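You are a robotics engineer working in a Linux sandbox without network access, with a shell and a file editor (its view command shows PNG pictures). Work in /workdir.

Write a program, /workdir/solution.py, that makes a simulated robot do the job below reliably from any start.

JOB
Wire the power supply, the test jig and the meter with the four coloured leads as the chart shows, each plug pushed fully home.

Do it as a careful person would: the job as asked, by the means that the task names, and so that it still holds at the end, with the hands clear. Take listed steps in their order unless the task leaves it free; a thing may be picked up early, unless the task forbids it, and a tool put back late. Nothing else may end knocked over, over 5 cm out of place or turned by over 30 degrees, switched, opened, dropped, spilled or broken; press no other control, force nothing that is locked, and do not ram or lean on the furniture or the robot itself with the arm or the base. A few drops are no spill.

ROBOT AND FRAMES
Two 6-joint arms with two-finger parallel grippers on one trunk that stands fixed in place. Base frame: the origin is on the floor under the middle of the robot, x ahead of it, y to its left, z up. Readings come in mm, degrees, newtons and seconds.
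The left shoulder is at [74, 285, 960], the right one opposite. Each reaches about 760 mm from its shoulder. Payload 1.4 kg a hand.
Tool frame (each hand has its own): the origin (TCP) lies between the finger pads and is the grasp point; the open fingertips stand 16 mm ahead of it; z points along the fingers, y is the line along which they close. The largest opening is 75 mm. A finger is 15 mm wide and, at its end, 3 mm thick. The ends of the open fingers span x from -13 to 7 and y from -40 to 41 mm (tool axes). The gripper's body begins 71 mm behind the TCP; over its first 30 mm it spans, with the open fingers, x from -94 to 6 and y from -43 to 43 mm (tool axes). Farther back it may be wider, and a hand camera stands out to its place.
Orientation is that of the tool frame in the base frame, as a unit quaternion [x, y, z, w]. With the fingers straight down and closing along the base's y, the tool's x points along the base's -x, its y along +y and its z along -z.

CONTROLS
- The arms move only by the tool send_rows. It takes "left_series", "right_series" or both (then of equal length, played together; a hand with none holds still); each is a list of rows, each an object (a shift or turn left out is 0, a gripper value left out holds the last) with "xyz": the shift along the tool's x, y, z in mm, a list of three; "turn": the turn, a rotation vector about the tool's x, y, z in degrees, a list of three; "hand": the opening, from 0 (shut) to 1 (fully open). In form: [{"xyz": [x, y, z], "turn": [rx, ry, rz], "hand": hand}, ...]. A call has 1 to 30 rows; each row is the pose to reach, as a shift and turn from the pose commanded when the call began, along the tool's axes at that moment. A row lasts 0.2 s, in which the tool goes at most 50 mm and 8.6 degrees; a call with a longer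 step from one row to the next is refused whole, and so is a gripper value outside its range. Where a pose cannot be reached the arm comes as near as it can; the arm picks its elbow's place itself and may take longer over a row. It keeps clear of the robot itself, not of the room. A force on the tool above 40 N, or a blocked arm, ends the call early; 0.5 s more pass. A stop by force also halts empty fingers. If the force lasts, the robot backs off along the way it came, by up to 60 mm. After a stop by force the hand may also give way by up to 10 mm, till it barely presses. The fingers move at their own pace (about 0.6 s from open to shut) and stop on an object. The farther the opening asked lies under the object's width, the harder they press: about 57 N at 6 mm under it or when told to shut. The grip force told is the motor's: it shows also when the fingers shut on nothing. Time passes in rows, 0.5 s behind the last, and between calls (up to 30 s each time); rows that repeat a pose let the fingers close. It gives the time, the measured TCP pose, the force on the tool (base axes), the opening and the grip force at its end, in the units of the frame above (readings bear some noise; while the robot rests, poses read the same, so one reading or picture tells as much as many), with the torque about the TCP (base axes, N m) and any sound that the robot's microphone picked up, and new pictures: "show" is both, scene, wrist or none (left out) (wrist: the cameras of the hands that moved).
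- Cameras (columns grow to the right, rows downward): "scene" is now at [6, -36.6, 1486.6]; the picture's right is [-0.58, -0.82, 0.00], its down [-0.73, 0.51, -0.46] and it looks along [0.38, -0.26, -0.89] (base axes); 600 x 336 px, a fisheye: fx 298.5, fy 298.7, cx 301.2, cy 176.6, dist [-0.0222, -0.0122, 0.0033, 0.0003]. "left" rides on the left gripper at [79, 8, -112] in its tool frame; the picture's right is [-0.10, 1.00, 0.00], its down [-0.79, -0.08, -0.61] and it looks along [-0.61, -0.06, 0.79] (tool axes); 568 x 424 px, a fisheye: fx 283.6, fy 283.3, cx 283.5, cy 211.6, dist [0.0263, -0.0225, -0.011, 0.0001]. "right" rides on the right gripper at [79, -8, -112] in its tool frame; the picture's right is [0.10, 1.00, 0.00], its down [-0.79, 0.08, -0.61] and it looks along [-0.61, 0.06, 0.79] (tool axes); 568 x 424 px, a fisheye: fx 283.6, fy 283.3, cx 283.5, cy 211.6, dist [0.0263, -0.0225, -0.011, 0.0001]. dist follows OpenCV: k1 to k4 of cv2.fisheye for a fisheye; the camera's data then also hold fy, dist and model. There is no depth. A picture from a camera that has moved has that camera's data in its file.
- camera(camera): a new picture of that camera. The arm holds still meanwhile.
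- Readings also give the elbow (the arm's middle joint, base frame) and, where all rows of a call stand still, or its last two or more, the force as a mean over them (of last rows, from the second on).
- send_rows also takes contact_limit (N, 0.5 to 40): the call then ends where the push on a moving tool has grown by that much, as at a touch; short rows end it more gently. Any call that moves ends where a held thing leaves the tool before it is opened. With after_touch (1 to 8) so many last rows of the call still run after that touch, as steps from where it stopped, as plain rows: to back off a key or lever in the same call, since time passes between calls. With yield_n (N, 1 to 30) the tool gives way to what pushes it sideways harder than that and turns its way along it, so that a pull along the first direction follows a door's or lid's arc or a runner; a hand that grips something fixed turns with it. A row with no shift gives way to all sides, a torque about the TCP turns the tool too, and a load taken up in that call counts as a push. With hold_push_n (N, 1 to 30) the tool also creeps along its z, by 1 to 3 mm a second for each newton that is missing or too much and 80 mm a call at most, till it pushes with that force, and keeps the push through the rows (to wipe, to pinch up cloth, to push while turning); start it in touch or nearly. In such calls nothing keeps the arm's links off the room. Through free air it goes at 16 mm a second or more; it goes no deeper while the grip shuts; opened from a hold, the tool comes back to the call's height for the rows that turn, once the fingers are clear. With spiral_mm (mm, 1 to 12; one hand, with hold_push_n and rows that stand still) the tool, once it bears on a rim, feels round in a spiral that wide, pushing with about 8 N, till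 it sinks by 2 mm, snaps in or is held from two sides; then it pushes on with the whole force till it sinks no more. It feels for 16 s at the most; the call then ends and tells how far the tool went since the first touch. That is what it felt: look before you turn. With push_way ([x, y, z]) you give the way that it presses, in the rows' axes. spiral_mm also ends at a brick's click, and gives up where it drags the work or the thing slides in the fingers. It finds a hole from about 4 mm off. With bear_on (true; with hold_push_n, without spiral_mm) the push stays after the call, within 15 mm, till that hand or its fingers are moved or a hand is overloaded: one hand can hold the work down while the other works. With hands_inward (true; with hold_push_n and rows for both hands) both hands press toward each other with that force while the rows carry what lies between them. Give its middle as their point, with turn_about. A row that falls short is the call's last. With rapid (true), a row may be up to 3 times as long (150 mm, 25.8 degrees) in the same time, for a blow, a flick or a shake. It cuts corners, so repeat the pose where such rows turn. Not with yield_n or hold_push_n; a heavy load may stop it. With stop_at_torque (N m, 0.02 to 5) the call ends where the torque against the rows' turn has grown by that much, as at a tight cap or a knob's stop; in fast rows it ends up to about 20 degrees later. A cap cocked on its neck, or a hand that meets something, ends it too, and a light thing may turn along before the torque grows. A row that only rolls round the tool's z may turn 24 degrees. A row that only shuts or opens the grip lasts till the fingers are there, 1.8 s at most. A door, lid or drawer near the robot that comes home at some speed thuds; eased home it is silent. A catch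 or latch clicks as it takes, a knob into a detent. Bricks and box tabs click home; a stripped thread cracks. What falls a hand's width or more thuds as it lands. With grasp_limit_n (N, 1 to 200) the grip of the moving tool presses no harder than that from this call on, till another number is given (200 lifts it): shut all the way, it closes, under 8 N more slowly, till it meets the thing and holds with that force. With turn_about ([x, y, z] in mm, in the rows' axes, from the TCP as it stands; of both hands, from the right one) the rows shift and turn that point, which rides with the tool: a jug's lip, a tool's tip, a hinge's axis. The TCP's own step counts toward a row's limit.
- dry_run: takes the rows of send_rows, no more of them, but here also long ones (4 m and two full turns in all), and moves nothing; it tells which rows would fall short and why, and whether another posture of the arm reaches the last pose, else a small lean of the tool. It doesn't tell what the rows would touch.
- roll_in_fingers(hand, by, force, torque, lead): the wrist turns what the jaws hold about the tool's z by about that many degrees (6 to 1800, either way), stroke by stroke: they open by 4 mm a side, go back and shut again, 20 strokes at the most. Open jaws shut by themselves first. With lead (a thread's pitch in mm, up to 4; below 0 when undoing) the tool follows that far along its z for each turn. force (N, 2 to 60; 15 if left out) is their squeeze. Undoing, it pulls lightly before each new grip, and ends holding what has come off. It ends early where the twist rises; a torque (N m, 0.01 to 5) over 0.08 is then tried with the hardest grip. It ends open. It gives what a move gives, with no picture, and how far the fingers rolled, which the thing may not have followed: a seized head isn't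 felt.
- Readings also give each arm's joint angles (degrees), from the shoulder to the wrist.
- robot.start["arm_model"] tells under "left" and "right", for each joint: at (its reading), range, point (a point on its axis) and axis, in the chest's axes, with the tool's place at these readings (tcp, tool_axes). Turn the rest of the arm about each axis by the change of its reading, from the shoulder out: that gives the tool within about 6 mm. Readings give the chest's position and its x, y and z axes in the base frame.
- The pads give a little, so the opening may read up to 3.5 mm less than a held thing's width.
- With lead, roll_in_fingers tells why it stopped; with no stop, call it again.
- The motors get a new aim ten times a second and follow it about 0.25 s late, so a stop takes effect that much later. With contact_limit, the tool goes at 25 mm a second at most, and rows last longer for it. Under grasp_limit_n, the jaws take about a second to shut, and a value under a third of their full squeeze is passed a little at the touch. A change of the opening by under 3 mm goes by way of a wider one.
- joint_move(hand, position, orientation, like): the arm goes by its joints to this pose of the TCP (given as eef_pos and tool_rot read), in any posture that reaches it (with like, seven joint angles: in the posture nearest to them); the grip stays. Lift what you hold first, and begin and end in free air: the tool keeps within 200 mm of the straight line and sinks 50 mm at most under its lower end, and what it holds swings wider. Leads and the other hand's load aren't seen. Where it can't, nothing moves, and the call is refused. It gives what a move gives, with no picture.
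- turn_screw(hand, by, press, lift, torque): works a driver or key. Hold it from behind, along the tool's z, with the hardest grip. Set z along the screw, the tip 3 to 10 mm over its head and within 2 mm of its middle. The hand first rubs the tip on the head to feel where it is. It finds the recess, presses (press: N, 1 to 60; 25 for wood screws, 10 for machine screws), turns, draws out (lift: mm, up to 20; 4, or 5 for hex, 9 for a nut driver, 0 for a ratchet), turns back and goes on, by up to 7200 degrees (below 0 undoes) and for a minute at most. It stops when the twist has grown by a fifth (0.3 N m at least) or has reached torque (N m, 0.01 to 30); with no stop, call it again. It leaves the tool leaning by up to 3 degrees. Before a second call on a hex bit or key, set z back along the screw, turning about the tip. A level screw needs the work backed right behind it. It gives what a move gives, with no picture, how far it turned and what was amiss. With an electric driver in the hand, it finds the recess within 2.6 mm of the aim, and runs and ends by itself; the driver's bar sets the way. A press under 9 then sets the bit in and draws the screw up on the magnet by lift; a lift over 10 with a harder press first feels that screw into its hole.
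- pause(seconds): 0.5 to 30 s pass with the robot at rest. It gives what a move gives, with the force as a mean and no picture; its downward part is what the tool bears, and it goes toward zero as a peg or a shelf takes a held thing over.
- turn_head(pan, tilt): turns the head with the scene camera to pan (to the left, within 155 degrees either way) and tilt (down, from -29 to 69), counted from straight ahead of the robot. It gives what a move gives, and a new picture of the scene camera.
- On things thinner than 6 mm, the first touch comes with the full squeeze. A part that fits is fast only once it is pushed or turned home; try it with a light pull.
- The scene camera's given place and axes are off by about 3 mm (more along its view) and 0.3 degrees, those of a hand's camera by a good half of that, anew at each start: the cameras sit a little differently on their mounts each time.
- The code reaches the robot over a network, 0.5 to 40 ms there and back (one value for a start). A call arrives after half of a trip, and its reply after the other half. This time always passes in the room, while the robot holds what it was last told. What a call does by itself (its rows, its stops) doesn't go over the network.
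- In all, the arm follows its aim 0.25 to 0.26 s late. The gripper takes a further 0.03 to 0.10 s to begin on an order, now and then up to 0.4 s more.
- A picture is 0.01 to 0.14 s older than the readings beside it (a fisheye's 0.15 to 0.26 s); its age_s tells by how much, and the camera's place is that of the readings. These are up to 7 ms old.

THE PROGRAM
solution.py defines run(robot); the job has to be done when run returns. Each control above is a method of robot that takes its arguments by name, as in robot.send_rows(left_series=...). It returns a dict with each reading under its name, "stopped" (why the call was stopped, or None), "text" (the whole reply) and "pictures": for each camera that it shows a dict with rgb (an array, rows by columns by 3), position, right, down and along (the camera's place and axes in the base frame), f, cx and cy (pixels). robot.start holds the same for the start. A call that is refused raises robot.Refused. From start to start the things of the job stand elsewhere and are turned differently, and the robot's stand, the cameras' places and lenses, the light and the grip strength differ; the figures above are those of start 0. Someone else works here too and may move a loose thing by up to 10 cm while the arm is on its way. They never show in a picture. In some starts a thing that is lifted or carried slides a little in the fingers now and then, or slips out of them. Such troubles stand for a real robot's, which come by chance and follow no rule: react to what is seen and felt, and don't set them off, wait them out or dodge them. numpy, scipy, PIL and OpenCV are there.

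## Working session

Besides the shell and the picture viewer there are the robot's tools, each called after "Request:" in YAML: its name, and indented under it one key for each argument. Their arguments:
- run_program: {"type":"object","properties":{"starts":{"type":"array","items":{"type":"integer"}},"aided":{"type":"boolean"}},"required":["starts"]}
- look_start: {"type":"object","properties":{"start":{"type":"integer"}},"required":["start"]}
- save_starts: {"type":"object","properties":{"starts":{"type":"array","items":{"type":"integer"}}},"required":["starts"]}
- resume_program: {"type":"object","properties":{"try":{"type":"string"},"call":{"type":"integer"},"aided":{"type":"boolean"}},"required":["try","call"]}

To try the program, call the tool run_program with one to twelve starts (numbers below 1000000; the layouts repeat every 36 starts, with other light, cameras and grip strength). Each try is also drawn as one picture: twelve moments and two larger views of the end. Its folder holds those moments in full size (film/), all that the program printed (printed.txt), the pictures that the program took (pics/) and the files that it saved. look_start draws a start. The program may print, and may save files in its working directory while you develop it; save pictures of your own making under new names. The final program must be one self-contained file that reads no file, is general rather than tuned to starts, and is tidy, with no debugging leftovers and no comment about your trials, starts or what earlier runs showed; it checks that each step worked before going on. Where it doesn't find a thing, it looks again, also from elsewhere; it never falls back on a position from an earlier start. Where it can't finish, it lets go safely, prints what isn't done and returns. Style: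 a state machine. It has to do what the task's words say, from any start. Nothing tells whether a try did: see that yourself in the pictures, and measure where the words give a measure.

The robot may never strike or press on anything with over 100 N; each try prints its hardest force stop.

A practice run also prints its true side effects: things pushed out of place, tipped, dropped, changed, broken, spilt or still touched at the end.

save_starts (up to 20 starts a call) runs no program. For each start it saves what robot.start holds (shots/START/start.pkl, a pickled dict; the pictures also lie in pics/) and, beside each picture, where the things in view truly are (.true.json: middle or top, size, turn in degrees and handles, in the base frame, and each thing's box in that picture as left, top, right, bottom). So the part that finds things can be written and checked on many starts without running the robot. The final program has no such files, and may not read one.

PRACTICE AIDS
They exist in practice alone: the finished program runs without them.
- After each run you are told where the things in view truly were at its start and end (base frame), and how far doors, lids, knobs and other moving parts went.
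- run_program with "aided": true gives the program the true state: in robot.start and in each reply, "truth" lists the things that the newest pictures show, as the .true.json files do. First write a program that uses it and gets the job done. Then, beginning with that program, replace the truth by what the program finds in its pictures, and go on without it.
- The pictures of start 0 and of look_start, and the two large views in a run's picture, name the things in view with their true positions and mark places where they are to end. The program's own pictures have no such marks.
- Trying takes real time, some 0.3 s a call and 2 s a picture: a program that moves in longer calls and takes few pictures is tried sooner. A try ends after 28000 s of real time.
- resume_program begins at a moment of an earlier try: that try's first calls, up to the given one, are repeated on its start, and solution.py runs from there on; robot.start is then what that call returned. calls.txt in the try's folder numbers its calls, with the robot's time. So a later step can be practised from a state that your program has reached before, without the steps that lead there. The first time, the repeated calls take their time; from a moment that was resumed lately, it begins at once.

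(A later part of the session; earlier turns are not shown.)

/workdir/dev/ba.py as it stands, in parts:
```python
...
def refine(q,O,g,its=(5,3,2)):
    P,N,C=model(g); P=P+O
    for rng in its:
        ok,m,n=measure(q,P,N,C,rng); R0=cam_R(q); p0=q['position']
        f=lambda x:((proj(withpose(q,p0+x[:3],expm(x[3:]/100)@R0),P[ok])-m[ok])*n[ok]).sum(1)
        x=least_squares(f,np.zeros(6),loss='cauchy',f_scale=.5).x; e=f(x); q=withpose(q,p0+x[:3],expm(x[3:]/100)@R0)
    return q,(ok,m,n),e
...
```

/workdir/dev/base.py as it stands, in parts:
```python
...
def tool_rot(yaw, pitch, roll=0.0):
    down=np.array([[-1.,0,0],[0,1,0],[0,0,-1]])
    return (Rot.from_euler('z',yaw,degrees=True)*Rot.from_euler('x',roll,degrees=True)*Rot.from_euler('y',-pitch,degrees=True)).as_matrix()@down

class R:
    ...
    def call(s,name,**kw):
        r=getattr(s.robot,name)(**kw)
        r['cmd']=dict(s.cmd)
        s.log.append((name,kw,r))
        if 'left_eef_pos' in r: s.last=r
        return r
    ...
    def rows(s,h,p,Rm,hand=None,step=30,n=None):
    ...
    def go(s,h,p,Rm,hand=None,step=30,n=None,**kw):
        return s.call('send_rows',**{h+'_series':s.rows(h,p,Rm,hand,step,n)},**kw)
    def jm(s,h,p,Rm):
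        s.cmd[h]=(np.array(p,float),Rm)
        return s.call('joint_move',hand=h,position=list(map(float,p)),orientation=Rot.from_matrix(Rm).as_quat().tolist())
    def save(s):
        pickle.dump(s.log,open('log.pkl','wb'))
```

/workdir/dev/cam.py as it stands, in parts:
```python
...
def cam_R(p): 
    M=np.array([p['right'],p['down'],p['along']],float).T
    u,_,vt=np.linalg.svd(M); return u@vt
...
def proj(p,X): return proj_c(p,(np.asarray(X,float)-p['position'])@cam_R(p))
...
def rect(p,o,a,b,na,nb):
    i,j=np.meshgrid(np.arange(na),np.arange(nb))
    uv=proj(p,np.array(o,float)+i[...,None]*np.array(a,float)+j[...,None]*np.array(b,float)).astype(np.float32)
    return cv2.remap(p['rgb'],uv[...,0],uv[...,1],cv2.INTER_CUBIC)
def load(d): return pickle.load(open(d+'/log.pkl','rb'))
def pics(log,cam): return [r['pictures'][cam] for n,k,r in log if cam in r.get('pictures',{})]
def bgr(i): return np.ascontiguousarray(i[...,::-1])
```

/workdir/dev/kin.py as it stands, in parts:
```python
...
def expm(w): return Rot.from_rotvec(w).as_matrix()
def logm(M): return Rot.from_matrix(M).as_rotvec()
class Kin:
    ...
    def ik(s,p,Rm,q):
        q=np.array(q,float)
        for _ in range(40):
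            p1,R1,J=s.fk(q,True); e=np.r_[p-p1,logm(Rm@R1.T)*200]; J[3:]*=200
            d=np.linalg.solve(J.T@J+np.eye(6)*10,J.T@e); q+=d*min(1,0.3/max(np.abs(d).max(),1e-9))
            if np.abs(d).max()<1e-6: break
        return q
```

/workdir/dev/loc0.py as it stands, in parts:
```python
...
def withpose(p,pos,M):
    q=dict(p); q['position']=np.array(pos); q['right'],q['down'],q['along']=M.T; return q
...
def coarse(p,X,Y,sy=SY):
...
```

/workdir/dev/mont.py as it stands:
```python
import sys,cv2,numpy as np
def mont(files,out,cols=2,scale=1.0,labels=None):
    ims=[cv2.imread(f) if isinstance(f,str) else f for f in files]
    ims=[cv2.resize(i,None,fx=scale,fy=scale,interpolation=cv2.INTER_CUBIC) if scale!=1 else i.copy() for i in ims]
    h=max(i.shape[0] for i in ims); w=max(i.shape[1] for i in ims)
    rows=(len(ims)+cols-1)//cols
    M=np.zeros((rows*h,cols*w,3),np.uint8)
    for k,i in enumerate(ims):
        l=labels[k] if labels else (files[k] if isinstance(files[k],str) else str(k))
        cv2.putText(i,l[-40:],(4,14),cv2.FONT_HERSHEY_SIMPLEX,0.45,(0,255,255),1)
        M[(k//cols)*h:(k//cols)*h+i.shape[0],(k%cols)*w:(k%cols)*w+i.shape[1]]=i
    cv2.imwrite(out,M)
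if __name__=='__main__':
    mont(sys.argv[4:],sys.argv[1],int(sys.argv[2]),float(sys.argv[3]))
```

```bash
cd /workdir; cat > dev/an1.py <<'E'
import sys; sys.path.insert(0,'/workdir/dev')
from ba import *
import loc0
G=dict(sc=275,ss=55,js=50,mc=-275,ms=55,r=9.57,zb=-43,d0=38.9,d1=71.2,sd0=358.8,sd1=248.3,md0=-191.2,md1=-301.7,sx=0,mx=0)
SY2=np.array([330,275,220,100,50,0,-50,-100,-220,-275,-330.])
def locate(p,X,Y):
    q=coarse(p,X,Y,SY2)[0]; q['position']=q['position']+[0,0,5]
    return refine(q,np.array([X,Y,783.]),G)
if __name__=='__main__':
    np.set_printoptions(precision=2,suppress=True,linewidth=200)
    L=load('runs/006_start1'); h='left'; K=Kin(L[0][2],h)
    for n,k,r in L[1:]:
        if h not in r.get('pictures',{}): continue
        p=r['pictures'][h]; q,_,e=locate(p,545,0)
        tp=np.array(r[h+'_eef_pos']); M=Rot.from_quat(r[h+'_tool_rot']).as_matrix()
        E=cam_R(q)@cam_R(p).T; tt=q['position']+E@(tp-p['position'])
        q0=K.ik(tp,M,np.radians(np.array(r[h+'_joint angles'])[Kin.IDX])); q1=K.ik(tt,E@M,q0)
        print(r.get('tag'),len(e),'%.2f'%np.median(np.abs(e)),'dTCP',tt-tp,'dR',np.degrees(logm(E)),'dq',np.degrees(q1-q0),'cam',M.T@(p['position']-tp))
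    # scale by the head camera
    for d in ['004_start0']+['005_start%d'%i for i in range(1,7)]:
        p=pics(load('runs/'+d),'scene')[1]
        X=495 if d[-1]=='6' else 545; Y={'0':-100,'4':-100,'6':-50}.get(d[-1],0)
        im=rect(p,[X,Y+420,783+40],[0,-1,0],[0,0,-1],840,80).astype(np.float32).mean(2)
        S=cv2.GaussianBlur(im,(0,0),5)-cv2.GaussianBlur(im,(0,0),9); out=[]
        for y in SY2:
            u=int(420-y); w=S[25:55,u-12:u+13]; v,uu=np.unravel_index(w.argmax(),w.shape); out.append((12-int(uu),15-int(v)))
        print(d,out)
E
python3 dev/an1.py
```

```text
(0, 4) 186 0.39 dTCP [-6.59  9.23  4.05] dR [ 1.62 -5.7   3.18] dq [ 1.72 -3.92  7.32 -6.11  6.48  2.36] cam [  78.98    7.12 -111.95]
(0, -1) 170 0.28 dTCP [-3.37 -6.5   4.9 ] dR [-1.79 -3.75 -3.47] dq [ 0.84 -3.34  5.99 -7.5  -0.74 -2.69] cam [  78.78    7.2  -111.7 ]
(0, -3) 235 0.10 dTCP [10.58 -6.99  0.07] dR [-0.1  -1.71 -1.12] dq [ 0.27  1.34 -1.7  -1.5   0.33 -1.16] cam [  78.79    7.15 -111.94]
(0, -1) 239 0.09 dTCP [13.35 -2.09  0.16] dR [-0.11 -1.76 -0.43] dq [-0.41  1.33 -1.69 -1.53  0.38 -1.16] cam [  78.87    6.95 -111.88]
(0, 1) 173 0.36 dTCP [ 0.1  -0.03  5.08] dR [-1.91 -3.28 -3.12] dq [-0.22 -3.28  5.7  -7.06 -1.34 -3.19] cam [  78.55    7.37 -111.96]
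(1, 4) 171 0.27 dTCP [-1.5  -6.99  8.68] dR [-2.16 -4.82 -3.64] dq [ 0.93 -4.08  6.76 -8.69 -0.35 -2.95] cam [  78.66    7.09 -111.88]
(1, -1) 172 0.36 dTCP [-3.08 -4.12  1.53] dR [-1.57 -4.1  -3.64] dq [ 0.72 -3.23  6.91 -8.82 -0.46 -3.17] cam [  79.11    7.37 -111.82]
(1, -3) 168 0.41 dTCP [-2.62 -2.3   3.72] dR [-1.82 -2.63 -3.79] dq [ 0.02 -3.01  5.39 -6.47 -1.87 -3.4 ] cam [  79.1     6.85 -112.05]
(1, -1) 162 0.33 dTCP [-1.9  -3.13  5.87] dR [-1.99 -3.06 -3.64] dq [ 0.11 -3.28  5.46 -6.68 -1.68 -3.22] cam [  79.05    6.85 -112.13]
(1, 1) 167 0.31 dTCP [-1.92 -3.08  6.07] dR [-2.04 -3.19 -3.69] dq [ 0.13 -3.41  5.7  -6.94 -1.63 -3.29] cam [  78.73    7.33 -111.61]
(2, 4) 172 0.32 dTCP [-2.18 -5.24  2.27] dR [-1.71 -4.34 -3.57] dq [ 0.85 -3.2   6.59 -8.79 -0.28 -3.01] cam [  78.39    7.32 -112.05]
(2, -1) 169 0.36 dTCP [-1.09 -2.24  6.55] dR [-2.04 -2.65 -3.7 ] dq [-0.15 -3.16  4.97 -6.03 -2.03 -3.39] cam [  78.82    7.57 -112.01]
(2, -3) 157 0.39 dTCP [-3.01 -3.59  5.87] dR [-1.81 -2.73 -3.41] dq [ 0.21 -3.14  5.18 -6.07 -1.62 -2.86] cam [  78.67    7.33 -111.85]
(2, -1) 153 0.35 dTCP [-1.89 -4.52  7.48] dR [-2.06 -3.   -3.46] dq [ 0.21 -3.25  5.09 -6.24 -1.69 -2.87] cam [  78.9     7.5  -111.72]
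(2, 1) 170 0.36 dTCP [-0.2  -3.69  6.52] dR [-2.13 -3.55 -3.58] dq [ 0.13 -3.31  5.54 -7.23 -1.46 -3.25] cam [  78.43    6.89 -112.06]
(3, 4) 171 0.26 dTCP [-0.47 -6.63  4.32] dR [-2.22 -4.59 -3.45] dq [ 0.75 -3.46  6.54 -8.9  -0.53 -2.84] cam [  78.89    7.5  -111.75]
(3, -1) 175 0.34 dTCP [-5.03 -2.52  3.71] dR [-1.38 -3.18 -3.54] dq [ 0.53 -3.43  6.26 -7.08 -0.88 -3.06] cam [  79.03    6.96 -111.92]
(3, -3) 154 0.37 dTCP [-1.86 -3.78  5.43] dR [-1.82 -3.34 -3.51] dq [ 0.29 -3.16  5.56 -7.02 -1.3  -3.08] cam [  79.08    7.63 -111.94]
(3, -1) 155 0.37 dTCP [-1.75 -3.46  5.53] dR [-1.91 -3.47 -3.51] dq [ 0.24 -3.27  5.79 -7.29 -1.34 -3.11] cam [  79.23    7.34 -111.92]
(3, 1) 169 0.33 dTCP [-1.73 -3.35  5.28] dR [-1.96 -3.43 -3.56] dq [ 0.24 -3.34  5.86 -7.31 -1.34 -3.17] cam [  78.54    7.6  -111.82]
(4, 4) 171 0.39 dTCP [-3.36 -7.2   3.74] dR [-2.57 -3.03 -3.91] dq [ 0.48 -3.17  5.87 -7.54 -2.02 -2.95] cam [  78.95    7.08 -111.85]
(4, -1) 171 0.35 dTCP [-1.24 -1.82  5.59] dR [-1.57 -3.53 -3.41] dq [ 0.19 -3.35  5.77 -7.08 -0.95 -3.25] cam [  78.88    6.99 -111.83]
(4, -3) 274 0.12 dTCP [11.7  -4.95  0.12] dR [ 0.19 -2.01 -0.8 ] dq [ 0.1   1.33 -1.65 -1.55  0.82 -1.23] cam [  78.88    7.16 -112.05]
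(4, -1) 271 0.11 dTCP [10.63 -6.8  -0.14] dR [-0.27 -1.68 -1.08] dq [ 0.14  1.36 -1.7  -1.5   0.2  -1.19] cam [  78.47    7.53 -112.19]
(4, 1) 164 0.28 dTCP [-2.11 -3.38  5.73] dR [-2.23 -2.8  -3.86] dq [ 0.02 -3.28  5.42 -6.58 -2.07 -3.36] cam [  78.86    7.22 -111.93]
(5, 4) 255 0.11 dTCP [10.9  -5.44  0.06] dR [ 0.39 -1.83 -1.91] dq [ 0.14  1.29 -1.57 -1.67  0.4  -2.28] cam [  79.19    7.17 -112.01]
(5, -1) 168 0.36 dTCP [-1.68 -2.79  5.04] dR [-1.99 -3.46 -3.52] dq [ 0.17 -3.39  6.01 -7.45 -1.36 -3.18] cam [  78.81    7.21 -111.83]
(5, -3) 162 0.30 dTCP [-1.24 -2.27  4.88] dR [-2.07 -3.11 -3.47] dq [-0.01 -3.24  5.67 -7.   -1.65 -3.17] cam [  78.56    6.92 -112.2 ]
(5, -1) 163 0.32 dTCP [-0.96 -2.38  4.86] dR [-1.89 -3.04 -3.65] dq [ 0.01 -3.1   5.39 -6.76 -1.63 -3.37] cam [  78.53    6.75 -112.21]
(5, 1) 167 0.33 dTCP [-1.44 -2.15  5.83] dR [-1.76 -3.17 -3.94] dq [ 0.05 -3.34  5.61 -6.86 -1.58 -3.69] cam [  79.07    7.22 -111.75]
004_start0 [(6, -7), (5, -6), (5, -6), (5, -6), (4, -5), (4, -2), (3, -2), (3, -2), (3, -1), (3, -2), (3, -1)]
005_start1 [(7, -10), (6, -10), (5, -10), (4, -9), (2, -9), (1, -9), (2, 15), (1, -8), (0, -8), (-1, -8), (-2, -6)]
005_start2 [(11, -14), (9, -14), (8, -14), (5, -14), (4, -14), (2, -14), (0, -14), (-2, -13), (-5, -14), (-7, -14), (-9, -14)]
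005_start3 [(12, -10), (11, -11), (10, -11), (8, -10), (7, -10), (5, -10), (5, 10), (3, -10), (1, -11), (-1, -12), (-2, -12)]
005_start4 [(1, -1), (1, -1), (0, -1), (-1, 1), (-1, 1), (-1, 1), (-2, 1), (-2, 2), (-2, 1), (-2, 1), (-3, 2)]
005_start5 [(3, -9), (3, -8), (7, 12), (0, -10), (-1, -10), (-3, -10), (-3, -10), (-5, -10), (-8, -12), (-8, -13), (-9, -12)]
005_start6 [(5, -14), (4, -14), (3, -14), (0, -14), (0, -14), (-2, -13), (-2, -14), (-3, -13), (-5, -13), (-6, -11), (-6, -10)]
```

```bash
cd /workdir; cat > dev/an2.py <<'E'
import sys,json; sys.path.insert(0,'/workdir/dev')
from loc0 import *
np.set_printoptions(precision=1,suppress=True,linewidth=200)
for s in range(0,16):
    d=pickle.load(open(f'shots/{s}/start.pkl','rb'))
    out=''
    for cam in ('scene','left'):
        p=d['pictures'][cam]
        T=[t for t in json.load(open(f'shots/{s}/pics/000_{cam}.true.json'))['things'] if 'box' in t and 'lead' not in t['name']]
        P=np.array([t['centre'] for t in T]); B=np.array([t['box'] for t in T]); uv=(B[:,:2]+B[:,2:])/2
        e=uv-proj(p,P)
        R0=cam_R(p)
        def f(x):
            q=withpose(p,p['position']+R0[:,2]*x[3],expm(x[:3]/57.3)@R0); return (proj(q,P)-uv).ravel()
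        r=least_squares(f,np.zeros(4),loss='soft_l1')
        out+=f'{cam} n={len(T)} mean {e.mean(0)} rot,along {r.x} res {np.median(np.abs(r.fun)):.2f} | '
    print(s,out)
E
python3 dev/an2.py
python3 - <<'E'
import sys; sys.path.insert(0,'/workdir/dev')
from cam import *
ims=[]
for s in (1,2,3,4,5,6):
    L=load(f'runs/005_start{s}'); p=pics(L,'scene')[1]
    top=bgr(rect(p,[640,560,740],[0,-0.65,0],[-0.65,0,0],1800,260 if s==6 else 180))
    for x in range(480,640,10):
        v=int((640-x)/0.65); cv2.line(top,(0,v),(14,v),(0,0,255),1); cv2.putText(top,str(x),(16,v+4),0,0.4,(0,0,255),1)
    ims.append(top[40:])
cv2.imwrite('v/a.png',np.vstack(ims))
E
```

```text
0 scene n=9 mean [-0.6  0.3] rot,along [ 0.  -0.  -0.3 -2.8] res 0.18 | left n=10 mean [-13.8   5.7] rot,along [ 3.6 -0.3 -0.2  0. ] res 0.40 | 
1 scene n=7 mean [-0.1 -0. ] rot,along [-0.1  0.   0.1 -3.9] res 0.23 | left n=8 mean [ 5.1 -6.9] rot,along [-0.9 -1.5 -1.7 10.8] res 0.38 | 
2 scene n=6 mean [-0.1  1.6] rot,along [ 0.  -0.2 -0.3  9.3] res 0.36 | left n=8 mean [-7.4 -4.2] rot,along [ 1.  -1.   1.2 -2.4] res 0.28 | 
3 scene n=6 mean [-0.1  0.2] rot,along [-0.2 -0.1  0.4  9.4] res 0.07 | left n=7 mean [-8.2  0.1] rot,along [0.1 0.6 2.7 1.1] res 0.48 | 
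4 scene n=6 mean [ 1.5 -1.4] rot,along [ 0.5  0.1 -0.1 -0.8] res 0.25 | left n=8 mean [-19.9   6.7] rot,along [ 4.7  0.1 -0.   9.7] res 0.26 | 
5 scene n=8 mean [0.9 1.2] rot,along [ 0.2 -0.2  0.   1.1] res 0.19 | left n=8 mean [ 0.9 -1. ] rot,along [-0.8  0.1  0.8 -1.7] res 0.19 | 
6 scene n=7 mean [0.3 1.6] rot,along [ 0.1 -0.3 -0.1  1.4] res 0.25 | left n=8 mean [-7.3  2.8] rot,along [ 2.4 -0.3 -1.2  0.7] res 0.25 | 
7 scene n=7 mean [-0.9 -2.2] rot,along [-0.   0.5 -0.2  1.4] res 0.12 | left n=8 mean [ 26.1 -14.1] rot,along [-5.8 -2.1 -0.2 -0.6] res 0.34 | 
8 scene n=6 mean [-0.3 -2.9] rot,along [-0.4  0.6  0.   5.4] res 0.30 | left n=8 mean [-1.7  1.7] rot,along [ 1.6 -0.6 -2.   0.4] res 0.29 | 
9 scene n=7 mean [ 1.4 -0.3] rot,along [ 0.   0.1  0.5 -4.8] res 0.17 | left n=8 mean [-4.2  2.5] rot,along [ 0.6  0.4  0.8 -3.7] res 0.42 | 
10 scene n=4 mean [-1.2 -1.5] rot,along [-0.1  0.4 -0.4  4.2] res 0.26 | left n=8 mean [ 2.9 -3.2] rot,along [-2.1  0.1  2.5  0.9] res 0.20 | 
11 scene n=8 mean [0.9 1.4] rot,along [ 0.3 -0.3 -0.2  5.9] res 0.11 | left n=7 mean [-5.6  9.3] rot,along [ 3.   0.9 -2.5 -0.7] res 0.11 | 
12 scene n=7 mean [0.7 1.1] rot,along [ 0.1 -0.2  0.1  5.5] res 0.16 | left n=8 mean [10.8 -7.7] rot,along [-2.8 -1.2  0.4 -2.1] res 0.55 | 
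13 scene n=6 mean [1.8 0.2] rot,along [ 0.3 -0.3  0.2  7.4] res 0.15 | left n=8 mean [-5.8 -3.7] rot,along [ 0.  -0.4  1.8  5.4] res 0.33 | 
14 scene n=10 mean [-1.   1.3] rot,along [-0.5 -0.2  0.2  8.1] res 0.13 | left n=11 mean [ 3.8 -5.8] rot,along [-0.1 -1.7 -1.2 -2.5] res 0.29 | 
15 scene n=6 mean [0.  1.6] rot,along [-0.2 -0.3  0.3 -1.1] res 0.18 | left n=8 mean [-10.2   5.9] rot,along [ 3.1  0.4 -1.4 -1.3] res 0.37 | 
```

View /workdir/v/a.png

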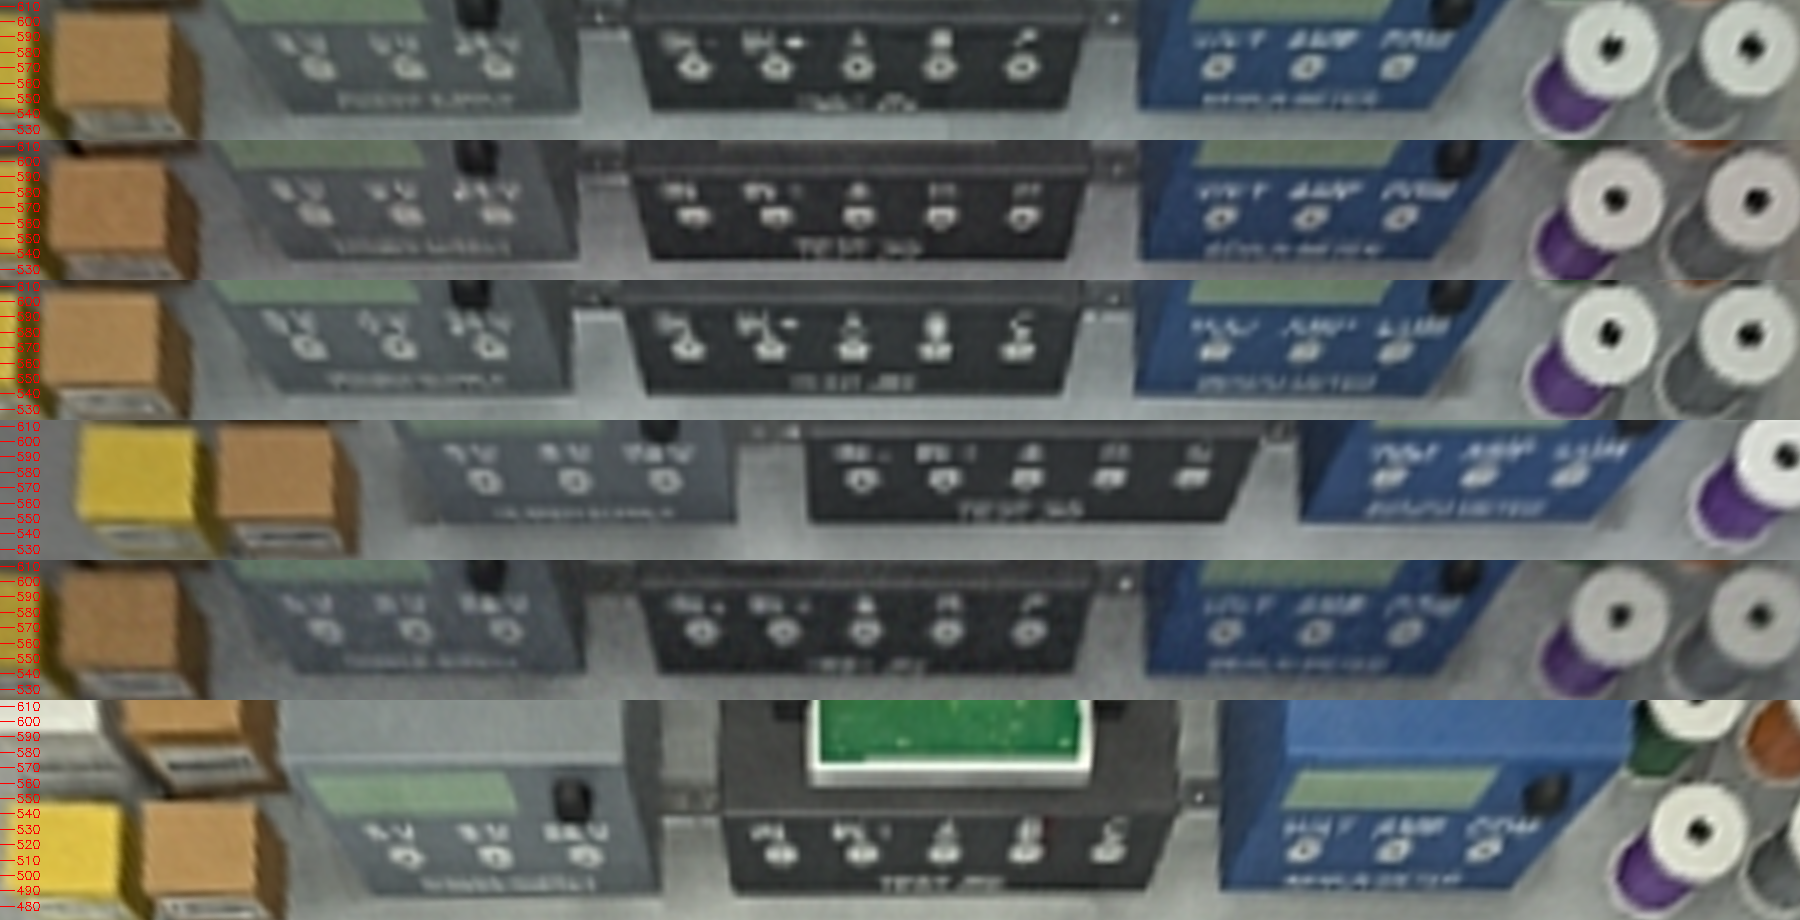

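```bash
cd /workdir; cat > dev/e4.py <<'E'
def run(robot):
    r=R(robot)
    rng=np.random.default_rng(1)
    try:
        r.call('send_rows',left_series=r.rows('left',[200,520,1000],tool_rot(45,0),n=25),right_series=r.rows('right',[200,-520,1000],tool_rot(-45,0),n=25))
        a=r.call('turn_head',pan=0,tilt=55)
        for h,s in (('left',1),('right',-1)):
            a=r.jm(h,[420,s*200,870],tool_rot(0,30))
            for i in range(30):
                p=[rng.uniform(330,470),s*rng.uniform(-80,380),rng.uniform(810,860)]
                M=tool_rot(rng.uniform(-25,25),rng.uniform(22,40),rng.uniform(-4,4))
                a=r.go(h,p,M)
                a=r.call('camera',camera=h); a.update({k:v for k,v in r.last.items() if k not in a})
            r.go(h,[400,s*300,900],tool_rot(0,30))
            r.go(h,[200,s*520,1000],tool_rot(s*45,0))
    finally:
        r.save()
E
cat dev/kin.py dev/base.py dev/e4.py > solution.py
```

```text
(no output)
```

Request:
run_program:
  starts: [1,5]
  aided: true

```text
start 1: the program ran to its end; ended at 139 s after 128 calls; force stops 0; side effects: none; picture: runs/007_start1/film.png
truly, at the start (base frame, mm): black test lead middle [351.0, 235.0, 743.0]; black plug middle [482.0, 265.0, 746.0], turned -111.0 degrees; black plug middle [428.0, 125.0, 746.0], turned -111.0 degrees; red test lead middle [284.0, -26.0, 744.0]; red plug middle [384.0, 62.0, 746.0], turned -84.0 degrees; red plug middle [406.0, -85.0, 746.0], turned -82.0 degrees; blue test lead middle [309.0, -54.0, 743.0]; blue plug middle [440.0, -17.0, 746.0], turned -107.0 degrees; blue plug middle [390.0, -159.0, 746.0], turned -108.0 degrees; yellow test lead middle [310.0, -240.0, 743.0]; yellow plug middle [444.0, -234.0, 746.0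], turned -121.0 degrees; yellow plug middle [366.0, -362.0, 746.0], turned -121.0 degrees
truly, at the end (base frame, mm): black test lead middle [351.0, 235.0, 743.0]; black plug middle [482.0, 265.0, 746.0], turned -111.0 degrees; black plug middle [428.0, 125.0, 746.0], turned -111.0 degrees; red test lead middle [284.0, -26.0, 744.0]; red plug middle [384.0, 62.0, 746.0], turned -84.0 degrees; red plug middle [406.0, -85.0, 746.0], turned -82.0 degrees; blue test lead middle [309.0, -54.0, 743.0]; blue plug middle [440.0, -17.0, 746.0], turned -107.0 degrees; blue plug middle [390.0, -159.0, 746.0], turned -108.0 degrees; yellow test lead middle [310.0, -240.0, 743.0]; yellow plug middle [444.0, -234.0, 746.0], turned -121.0 degrees; yellow plug middle [366.0, -362.0, 746.0], turned -121.0 degrees; spool of grey wire middle [545.0, -545.0, 763.0], turned -90.0 degrees; spool of purple wire middle [545.0, -460.0, 763.0], turned -90.0 degrees; carton of cable ties middle [545.0, 545.0, 760.0], turned -93.0 degrees; carton of crimps middle [545.0, 460.0, 760.0], turned -91.0 degrees

start 5: the program ran to its end; ended at 137 s after 128 calls; force stops 0; side effects: none; picture: runs/007_start5/film.png
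truly, at the start (base frame, mm): black test lead middle [348.0, 353.0, 743.0]; black plug middle [468.0, 413.0, 746.0], turned -97.0 degrees; black plug middle [449.0, 265.0, 746.0], turned -97.0 degrees; red test lead middle [281.0, -45.0, 743.0]; red plug middle [348.0, 71.0, 746.0], turned -62.0 degrees; red plug middle [413.0, -60.0, 746.0], turned -63.0 degrees; blue test lead middle [314.0, -50.0, 743.0]; blue plug middle [446.0, -3.0, 746.0], turned -105.0 degrees; blue plug middle [395.0, -150.0, 746.0], turned -99.0 degrees; yellow test lead middle [284.0, -278.0, 743.0]; yellow plug middle [401.0, -213.0, 746.0], turned -95.0 degrees; yellow plug middle [388.0, -363.0, 746.0], turned -95.0 degrees
truly, at the end (base frame, mm): black test lead middle [348.0, 353.0, 743.0]; black plug middle [468.0, 413.0, 746.0], turned -97.0 degrees; black plug middle [449.0, 265.0, 746.0], turned -97.0 degrees; red test lead middle [281.0, -45.0, 743.0]; red plug middle [348.0, 71.0, 746.0], turned -62.0 degrees; red plug middle [413.0, -60.0, 746.0], turned -63.0 degrees; blue test lead middle [314.0, -50.0, 743.0]; blue plug middle [446.0, -3.0, 746.0], turned -105.0 degrees; blue plug middle [395.0, -150.0, 746.0], turned -99.0 degrees; yellow test lead middle [284.0, -278.0, 743.0]; yellow plug middle [401.0, -213.0, 746.0], turned -95.0 degrees; yellow plug middle [388.0, -363.0, 746.0], turned -95.0 degrees; spool of grey wire middle [545.0, -545.0, 763.0], turned -90.0 degrees; carton of cable ties middle [545.0, 545.0, 760.0], turned -93.0 degrees; spool of purple wire middle [545.0, -460.0, 763.0], turned -90.0 degrees; carton of crimps middle [545.0, 460.0, 760.0], turned -91.0 degrees
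```

```bash
cd /workdir; mkdir -p src; cat > src/10_geometry.py <<'E'
import itertools
import math

import cv2
import numpy as np
from scipy.ndimage import gaussian_filter1d, map_coordinates
from scipy.spatial.transform import Rotation

EX, EY, EZ = np.eye(3)


# --------------------------------------------------------------------------- geometry

def rot(vector):
    """Rotation matrix of a rotation vector in radians."""
    x, y, z = vector
    angle = math.sqrt(x * x + y * y + z * z)
    k = np.array([[0.0, -z, y], [z, 0.0, -x], [-y, x, 0.0]])
    if angle < 1e-8:
        return np.eye(3) + k
    return np.eye(3) + math.sin(angle) / angle * k + (1 - math.cos(angle)) / angle ** 2 * k @ k


def rotvec(matrix):
    return Rotation.from_matrix(matrix).as_rotvec()


def unit(vectors):
    return vectors / np.maximum(np.linalg.norm(vectors, axis=-1, keepdims=True), 1e-12)


def orthonormal(matrix):
    u, _, vt = np.linalg.svd(matrix)
    return u @ vt


class Pose:
    """A rigid placement: position p in mm and axes R as columns."""

    def __init__(self, p=(0.0, 0.0, 0.0), R=None):
        self.p = np.array(p, float)
        self.R = np.eye(3) if R is None else np.array(R, float)

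    def __matmul__(self, other):
        return Pose(self.p + self.R @ other.p, self.R @ other.R)

    def __call__(self, points):
        return np.asarray(points, float) @ self.R.T + self.p

    def inv(self):
        return Pose(-self.R.T @ self.p, self.R.T)

    def moved(self, step):
        """Shifted by step[:3] and turned about its own origin by step[3:], both in the outer axes."""
        return Pose(self.p + step[:3], rot(step[3:]) @ self.R)

    def shifted(self, shift):
        return Pose(self.p + shift, self.R)

    def step_to(self, other):
        return np.r_[other.p - self.p, rotvec(other.R @ self.R.T)]


def spread(mm, degrees):
    """Standard deviations of a pose step."""
    return np.r_[np.broadcast_to(mm, 3), np.radians(np.broadcast_to(degrees, 3))]


def fit_pose(pose, residuals, prior, sigma, scale=0.5, rounds=5):
    """Robust least squares for a pose that is known to lie within sigma of the prior.

    Gives the pose, its residuals and the information matrix of the residuals alone.
    """
    probe = spread(0.02, 0.005)
    for _ in range(rounds):
        error = residuals(pose)
        jacobian = np.stack([(residuals(pose.moved(d)) - error) / d.sum() for d in np.diag(probe)], axis=1)
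        weighted = jacobian.T / (scale ** 2 + error ** 2)
        information = weighted @ jacobian
        pull = weighted @ error + prior.step_to(pose) / sigma ** 2
        pose = pose.moved(-np.linalg.solve(information + np.diag(sigma ** -2.0), pull))
    return pose, residuals(pose), information


class View:
    """A fisheye picture and the pose of the camera that took it."""

    FIELD = math.radians(62)

    def __init__(self, picture, pose=None):
        self.rgb = np.asarray(picture["rgb"], np.float32)
        self.grey = self.rgb.mean(axis=2)
        self.focal = np.array([picture["f"], picture.get("fy", picture["f"])])
        self.centre = np.array([picture["cx"], picture["cy"]])
        self.dist = np.asarray(picture.get("dist", np.zeros(4)), float)
        axes = orthonormal(np.array([picture["right"], picture["down"], picture["along"]], float).T)
        self.told = Pose(picture["position"], axes)
        self.pose = pose or self.told

    def _stretch(self, angle):
        k, a = self.dist, angle * angle
        return 1 + a * (k[0] + a * (k[1] + a * (k[2] + a * k[3])))

    def project(self, points, pose=None):
        pose = pose or self.pose
        local = (np.asarray(points, float) - pose.p) @ pose.R
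        radius = np.maximum(np.hypot(local[..., 0], local[..., 1]), 1e-9)
        angle = np.arctan2(radius, local[..., 2])
        stretch = self._stretch(np.minimum(angle, 1.3))
        return self.centre + self.focal * local[..., :2] * (angle * stretch / radius)[..., None]

    def rays(self, pixels, pose=None):
        flat = (np.asarray(pixels, float) - self.centre) / self.focal
        radius = np.maximum(np.linalg.norm(flat, axis=-1), 1e-9)
        angle = radius
        for _ in range(6):
            angle = radius / self._stretch(angle)
        local = np.concatenate([flat * (np.sin(angle) / radius)[..., None], np.cos(angle)[..., None]], axis=-1)
        return local @ (pose or self.pose).R.T

    def on_level(self, pixels, height):
        """Where the rays through these pixels meet a level plane."""
        rays = self.rays(pixels)
        return self.pose.p + rays * ((height - self.pose.p[2]) / np.minimum(rays[..., 2], -1e-3))[..., None]

    def covers(self, pixels, margin=4):
        size = np.array(self.grey.shape[::-1])
        inside = ((pixels >= margin) & (pixels < size - margin - 1)).all(axis=-1)
        return inside & (np.linalg.norm((pixels - self.centre) / self.focal, axis=-1) < self.FIELD)

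    def flatten(self, image, origin, across, down, size):
        """The image as it would look on a plane, with the plane's points and which of them are in view."""
        columns, rows = np.meshgrid(np.arange(size[0]), np.arange(size[1]))
        points = np.asarray(origin, float) + columns[..., None] * across + rows[..., None] * down
        pixels = self.project(points).astype(np.float32)
        flat = cv2.remap(image, pixels[..., 0], pixels[..., 1], cv2.INTER_LINEAR, borderMode=cv2.BORDER_REPLICATE)
        return flat, points, self.covers(pixels)


def sample(image, pixels):
    return map_coordinates(image, [pixels[..., 1], pixels[..., 0]], order=1, mode="nearest")


def find_edges(image, pixels, normals, reach):
    """The steepest rise of the image along each normal within reach pixels: its place and its slope."""
    offsets = np.arange(-reach - 2, reach + 2.01, 0.5)
    line = pixels[:, None] + offsets[None, :, None] * normals[:, None]
    sideways = normals[:, None, ::-1] * [1, -1]
    profile = sum(sample(image, line + k * sideways) for k in (-1, 0, 1)) / 3
    slope = 2 * gaussian_filter1d(profile, 1.6, axis=1, order=1)
    best = slope[:, 4:-4].argmax(axis=1) + 4
    before, peak, after = (slope[np.arange(len(best)), best + k] for k in (-1, 0, 1))
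    fraction = np.clip(0.5 * (before - after) / np.minimum(before - 2 * peak + after, -1e-9), -1, 1)
    found = pixels + (offsets[best] + 0.5 * fraction)[:, None] * normals
    return found, np.where((peak >= before) & (peak >= after), peak, 0.0)


def edge_normals(view, points, tangents, toward, pose=None):
    """Pixels of edge points and the unit normals of the edges in the picture, on the side of toward."""
    pixels = view.project(points, pose)
    normals = unit(view.project(points + 0.3 * tangents, pose) - pixels)[:, ::-1] * [1, -1]
    side = ((view.project(points + 0.3 * toward, pose) - pixels) * normals).sum(axis=1)
    return pixels, normals * np.where(side < 0, -1, 1)[:, None]


E
cat > src/20_fronts.py <<'E'
# --------------------------------------------------------------------------- the instruments
# Bench frame: the origin lies on the bench under the jig's middle socket, x points into the
# instruments' fronts, y to the left and z up. All that follows is reckoned in this frame.

SOCKET_HEIGHT = 43.0
RING_RADIUS = 9.57
SOCKET_Y = {"5 V": 330.0, "0 V": 275.0, "24 V": 220.0,
            "IN -": 100.0, "IN +": 50.0, "A": 0.0, "B": -50.0, "C": -100.0,
            "VOLT": -220.0, "AMP": -275.0, "COM": -330.0}
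SOCKETS = np.array([[0.0, y, SOCKET_HEIGHT] for y in SOCKET_Y.values()])
FRONTS = ((180.0, 370.0, 125.0), (-133.0, 133.0, 76.0), (-370.0, -180.0, 125.0))    # y from, y to, height
DISPLAYS = ((248.3, 358.8), (-301.7, -191.2))
DISPLAY_Z = (81.9, 114.2)
RING, FOOT, DISPLAY = range(3)


def front_edges():
    """Points on the edges that show on the fronts, the way to their brighter side, and their kind."""
    edges = []
    for centre in SOCKETS:
        for angle in np.arange(16) * np.pi / 8:
            outward = math.cos(angle) * EY + math.sin(angle) * EZ
            edges.append((centre + RING_RADIUS * outward, -outward, RING))
    for low, high, _ in FRONTS:
        edges += [(y * EY, -EZ, FOOT) for y in np.arange(low + 12, high - 10, 10)]
    for low, high in DISPLAYS:
        for z, inward in zip(DISPLAY_Z, (EZ, -EZ)):
            edges += [(y * EY + z * EZ, inward, DISPLAY) for y in np.linspace(low + 6, high - 6, 12)]
        for y, inward in ((low, EY), (high, -EY)):
            edges += [(y * EY + z * EZ, inward, DISPLAY) for z in np.linspace(DISPLAY_Z[0] + 5, DISPLAY_Z[1] - 5, 5)]
    return tuple(np.array(column) for column in zip(*edges))


EDGE_POINTS, EDGE_TOWARD, EDGE_KIND = front_edges()


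class Fix:
    """A camera pose found from the fronts, with the count of the edge points that bear it out."""

    def __init__(self, pose, information, ring_points, other_points):
        self.pose, self.information = pose, information
        self.ring_points, self.other_points = ring_points, other_points
        self.support = ring_points + other_points

    @property
    def sound(self):
        return self.ring_points >= 26 and self.other_points >= 12


def track_fronts(view, pose, prior, sigma, reaches=(5, 3, 2)):
    """Draws a rough camera pose onto the edges of the fronts."""
    green = view.rgb[..., 1]
    for reach in reaches:
        pixels, normals = edge_normals(view, EDGE_POINTS, np.cross(EDGE_TOWARD, EX), EDGE_TOWARD, pose)
        found, slope = find_edges(green, pixels, normals, reach)
        good = view.covers(pixels) & (slope > 3.0)
        if good.sum() < 20:
            return Fix(pose, np.zeros((6, 6)), 0, 0)
        points, found, normals = EDGE_POINTS[good], found[good], normals[good]
        pose, error, information = fit_pose(
            pose, lambda trial: ((view.project(points, trial) - found) * normals).sum(axis=1),
            prior, sigma, scale=0.25 * reach)
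    close = EDGE_KIND[good][np.abs(error) < 0.6]
    return Fix(pose, information, int((close == RING).sum()), int((close != RING).sum()))


def find_rings(view):
    """Pixels of the white socket rings in a hand's picture whose pose is roughly known."""
    flat, points, seen = view.flatten(view.grey, (0, 430, SOCKET_HEIGHT + 70), -EY, -EZ, (860, 140))
    flat = np.log(flat + 15)
    radius = np.hypot(*np.mgrid[-15:16, -15:16])
    masks = ((radius > 3.5) & (radius < 8), radius < 2, (radius > 11.5) & (radius < 14))
    kernels = [(mask / mask.sum()).astype(np.float32) for mask in masks]
    ring, hole, around = (cv2.filter2D(flat, -1, kernel) for kernel in kernels)
    unevenness = np.sqrt(np.maximum(cv2.filter2D(flat * flat, -1, kernels[0]) - ring * ring, 0))
    score = np.minimum(2 * (ring - hole), ring - around) - unevenness
    peaks = (score == cv2.dilate(score, np.ones((25, 25)))) & (score > 0.08) & seen
    order = np.argsort(-score[peaks])[:14]
    return view.project(points[peaks][order])


def locate_hand_camera(view, sigma):
    """Finds the pose of a hand's camera, known to within sigma of view.pose, from the fronts."""
    prior = view.pose
    rings = find_rings(view)
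    rays, bearings = view.rays(rings), unit(SOCKETS - prior.p)
    gate = 3 * (sigma[3:].max() + sigma[:3].max() / np.linalg.norm(SOCKETS - prior.p, axis=1))
    pairs = np.argwhere(np.arccos(np.clip(rays @ bearings.T, -1, 1)) < gate)
    guesses = {}
    for (ring_a, socket_a), (ring_b, socket_b) in itertools.combinations(pairs, 2):
        if ring_a == ring_b or socket_a == socket_b:
            continue
        if any({(ring_a, socket_a), (ring_b, socket_b)} <= matches for matches in guesses):
            continue
        pose, matches = prior, np.array([(ring_a, socket_a), (ring_b, socket_b)])
        for tolerance in (14, 5):
            pose, _, _ = fit_pose(pose, lambda trial: (view.project(SOCKETS[matches[:, 1]], trial)
                                                       - rings[matches[:, 0]]).ravel(), prior, sigma, 2.0, 3)
            gaps = np.linalg.norm(rings[:, None] - view.project(SOCKETS, pose), axis=2)
            matches = np.argwhere(gaps < tolerance)
            if len(matches) < 2:
                break
        surprise = ((prior.step_to(pose) / sigma) ** 2).sum()
        if len(matches) >= 2 and surprise < 60:
            guesses[frozenset(map(tuple, matches))] = (len(matches) - surprise / 12, pose)
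    starts = [pose for _, pose in sorted(guesses.values(), key=lambda guess: -guess[0])[:3]] + [prior]
    fixes = [track_fronts(view, pose, prior, sigma) for pose in starts]
    best = max(fixes, key=lambda fix: fix.support - ((prior.step_to(fix.pose) / sigma) ** 2).sum())
    return best if best.sound else None


def locate_bench(view):
    """The bench frame in the base frame, from a head picture that shows the instruments."""
    pitch = 2.0
    log = np.log(view.rgb + 10)
    brightness = log.mean(axis=2)
    blobs = np.clip(cv2.GaussianBlur(brightness, (0, 0), 1.3) - cv2.GaussianBlur(brightness, (0, 0), 3.0), -0.1, 0.1)
    greenness = cv2.GaussianBlur(log[..., 1] - log[..., 2], (0, 0), 1.0)
    greenness = np.clip(greenness - np.median(greenness), 0, 0.15)
    displays = np.array([[0, y, np.mean(DISPLAY_Z)] for ends in DISPLAYS for y in np.linspace(*ends, 8)[1:-1]])
    layers = ((blobs, SOCKETS), (0.5 * greenness, displays))
    size, border = (760, 520), (255, 180)
    best = (-np.inf, None)
    for top in np.arange(680.0, 801.0, 10.0):
        flats = [view.flatten(image, (1060, 760, top + points[0, 2]), -pitch * EY, -pitch * EX, size)[0]
                 for image, points in layers]
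        for yaw in np.radians(np.arange(-15, 15.1, 1.0)):
            total = 0
            for flat, (_, points) in zip(flats, layers):
                for dx, dy, _ in np.rint(points @ rot(yaw * EZ).T / pitch).astype(int):
                    total = total + flat[border[1] - dx:size[1] - border[1] - dx,
                                         border[0] - dy:size[0] - border[0] - dy]
            row, column = np.unravel_index(total.argmax(), total.shape)
            if total[row, column] > best[0]:
                origin = (1060 - pitch * (row + border[1]), 760 - pitch * (column + border[0]), top)
                best = (total[row, column], Pose(origin, rot(yaw * EZ)))
    rough = best[1].inv() @ view.pose
    fix = track_fronts(view, rough, rough, spread(15.0, (0.3, 0.05, 1.0)), reaches=(2, 2, 1.5))
    return view.pose @ fix.pose.inv() if fix.ring_points >= 70 and fix.other_points >= 60 else None


E
cat > dev/lib.py <<'E'
import glob,pickle,sys,time
sys.path.insert(0,'/workdir/dev')
for _f in sorted(glob.glob('/workdir/src/[0-9]*.py')): exec(compile(open(_f).read(),_f,'exec'))
from mont import mont
np.set_printoptions(precision=2,suppress=True,linewidth=200)
def load(d): return pickle.load(open('/workdir/runs/'+d+'/log.pkl','rb'))
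def pics(log,cam): return [r['pictures'][cam] for n,k,r in log if cam in r.get('pictures',{})]
def bgr(i): return np.ascontiguousarray(np.clip(i,0,255).astype(np.uint8)[...,::-1])
E
cat > dev/an3.py <<'E'
exec(open('/workdir/dev/lib.py').read())
for d in ['004_start0']+['005_start%d'%i for i in range(1,7)]:
    t=time.time(); B=locate_bench(View(pics(load(d),'scene')[1])); print(d,B and (B.p,np.degrees(rotvec(B.R))),time.time()-t)
D={}
for d in ('007_start1','007_start5'):
    L=load(d); B=locate_bench(View(pics(L,'scene')[1]))
    for n,k,r in L:
        if n!='camera': continue
        h=k['camera']; v=View(r['pictures'][h]); v.pose=B.inv()@v.told
        t=time.time(); f=locate_hand_camera(v,spread(10,3.5)); t=time.time()-t
        if f is None: print(d,h,'none',v.pose.p); continue
        D.setdefault((d,h),[]).append((r,v.told,B,f.pose.p,f.pose.R,f.information,f.support))
    for h in ('left','right'): print(d,h,[x[-1] for x in D[d,h]],t)
pickle.dump({k:[({a:b for a,b in x[0].items() if a not in('pictures','truth')},(x[1].p,x[1].R),(x[2].p,x[2].R))+x[3:] for x in v] for k,v in D.items()},open('/workdir/v/fix.pkl','wb'))
E
python3 dev/an3.py
```

```text
004_start0 (array([542.19, -95.9 , 740.33]), array([-0.22, -0.02,  0.23])) 1.413646936416626
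005_start1 (array([538.18,   2.16, 741.62]), array([-0.04, -0.02,  0.12])) 1.3020989894866943
005_start2 (array([530.45,   1.75, 745.56]), array([ 0.  , -0.02, -0.1 ])) 1.260704755783081
005_start3 (array([533.28,   5.23, 746.59]), array([ 0.19, -0.05, -0.04])) 1.228214979171753
005_start4 (array([ 541.26, -100.55,  745.53]), array([-0.16, -0.04,  0.14])) 1.2247695922851562
005_start5 (array([535.94,  -2.43, 741.75]), array([-0.12, -0.01, -0.22])) 1.2283453941345215
005_start6 (array([486.55, -50.85, 740.41]), array([-0.18, -0.02,  0.22])) 1.1899597644805908
007_start1 left [99, 274, 240, 246, 263, 297, 220, 291, 166, 283, 285, 190, 280, 288, 194, 130, 201, 245, 213, 211, 226, 213, 144, 219, 168, 191, 133, 243, 235, 248] 1.006484031677246
007_start1 right [248, 269, 177, 282, 164, 264, 270, 186, 266, 287, 246, 269, 149, 224, 155, 201, 155, 228, 156, 211, 220, 188, 240, 290, 251, 159, 242, 264, 189, 212] 1.006484031677246
007_start5 left [96, 275, 232, 248, 243, 293, 220, 291, 149, 280, 289, 186, 276, 280, 193, 147, 188, 232, 209, 211, 217, 222, 141, 210, 162, 181, 123, 229, 224, 241] 0.9554042816162109
007_start5 right [258, 271, 196, 277, 159, 265, 278, 186, 279, 295, 252, 273, 167, 249, 180, 230, 165, 264, 167, 186, 244, 187, 251, 275, 219, 183, 229, 261, 245, 238] 0.9554042816162109
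```

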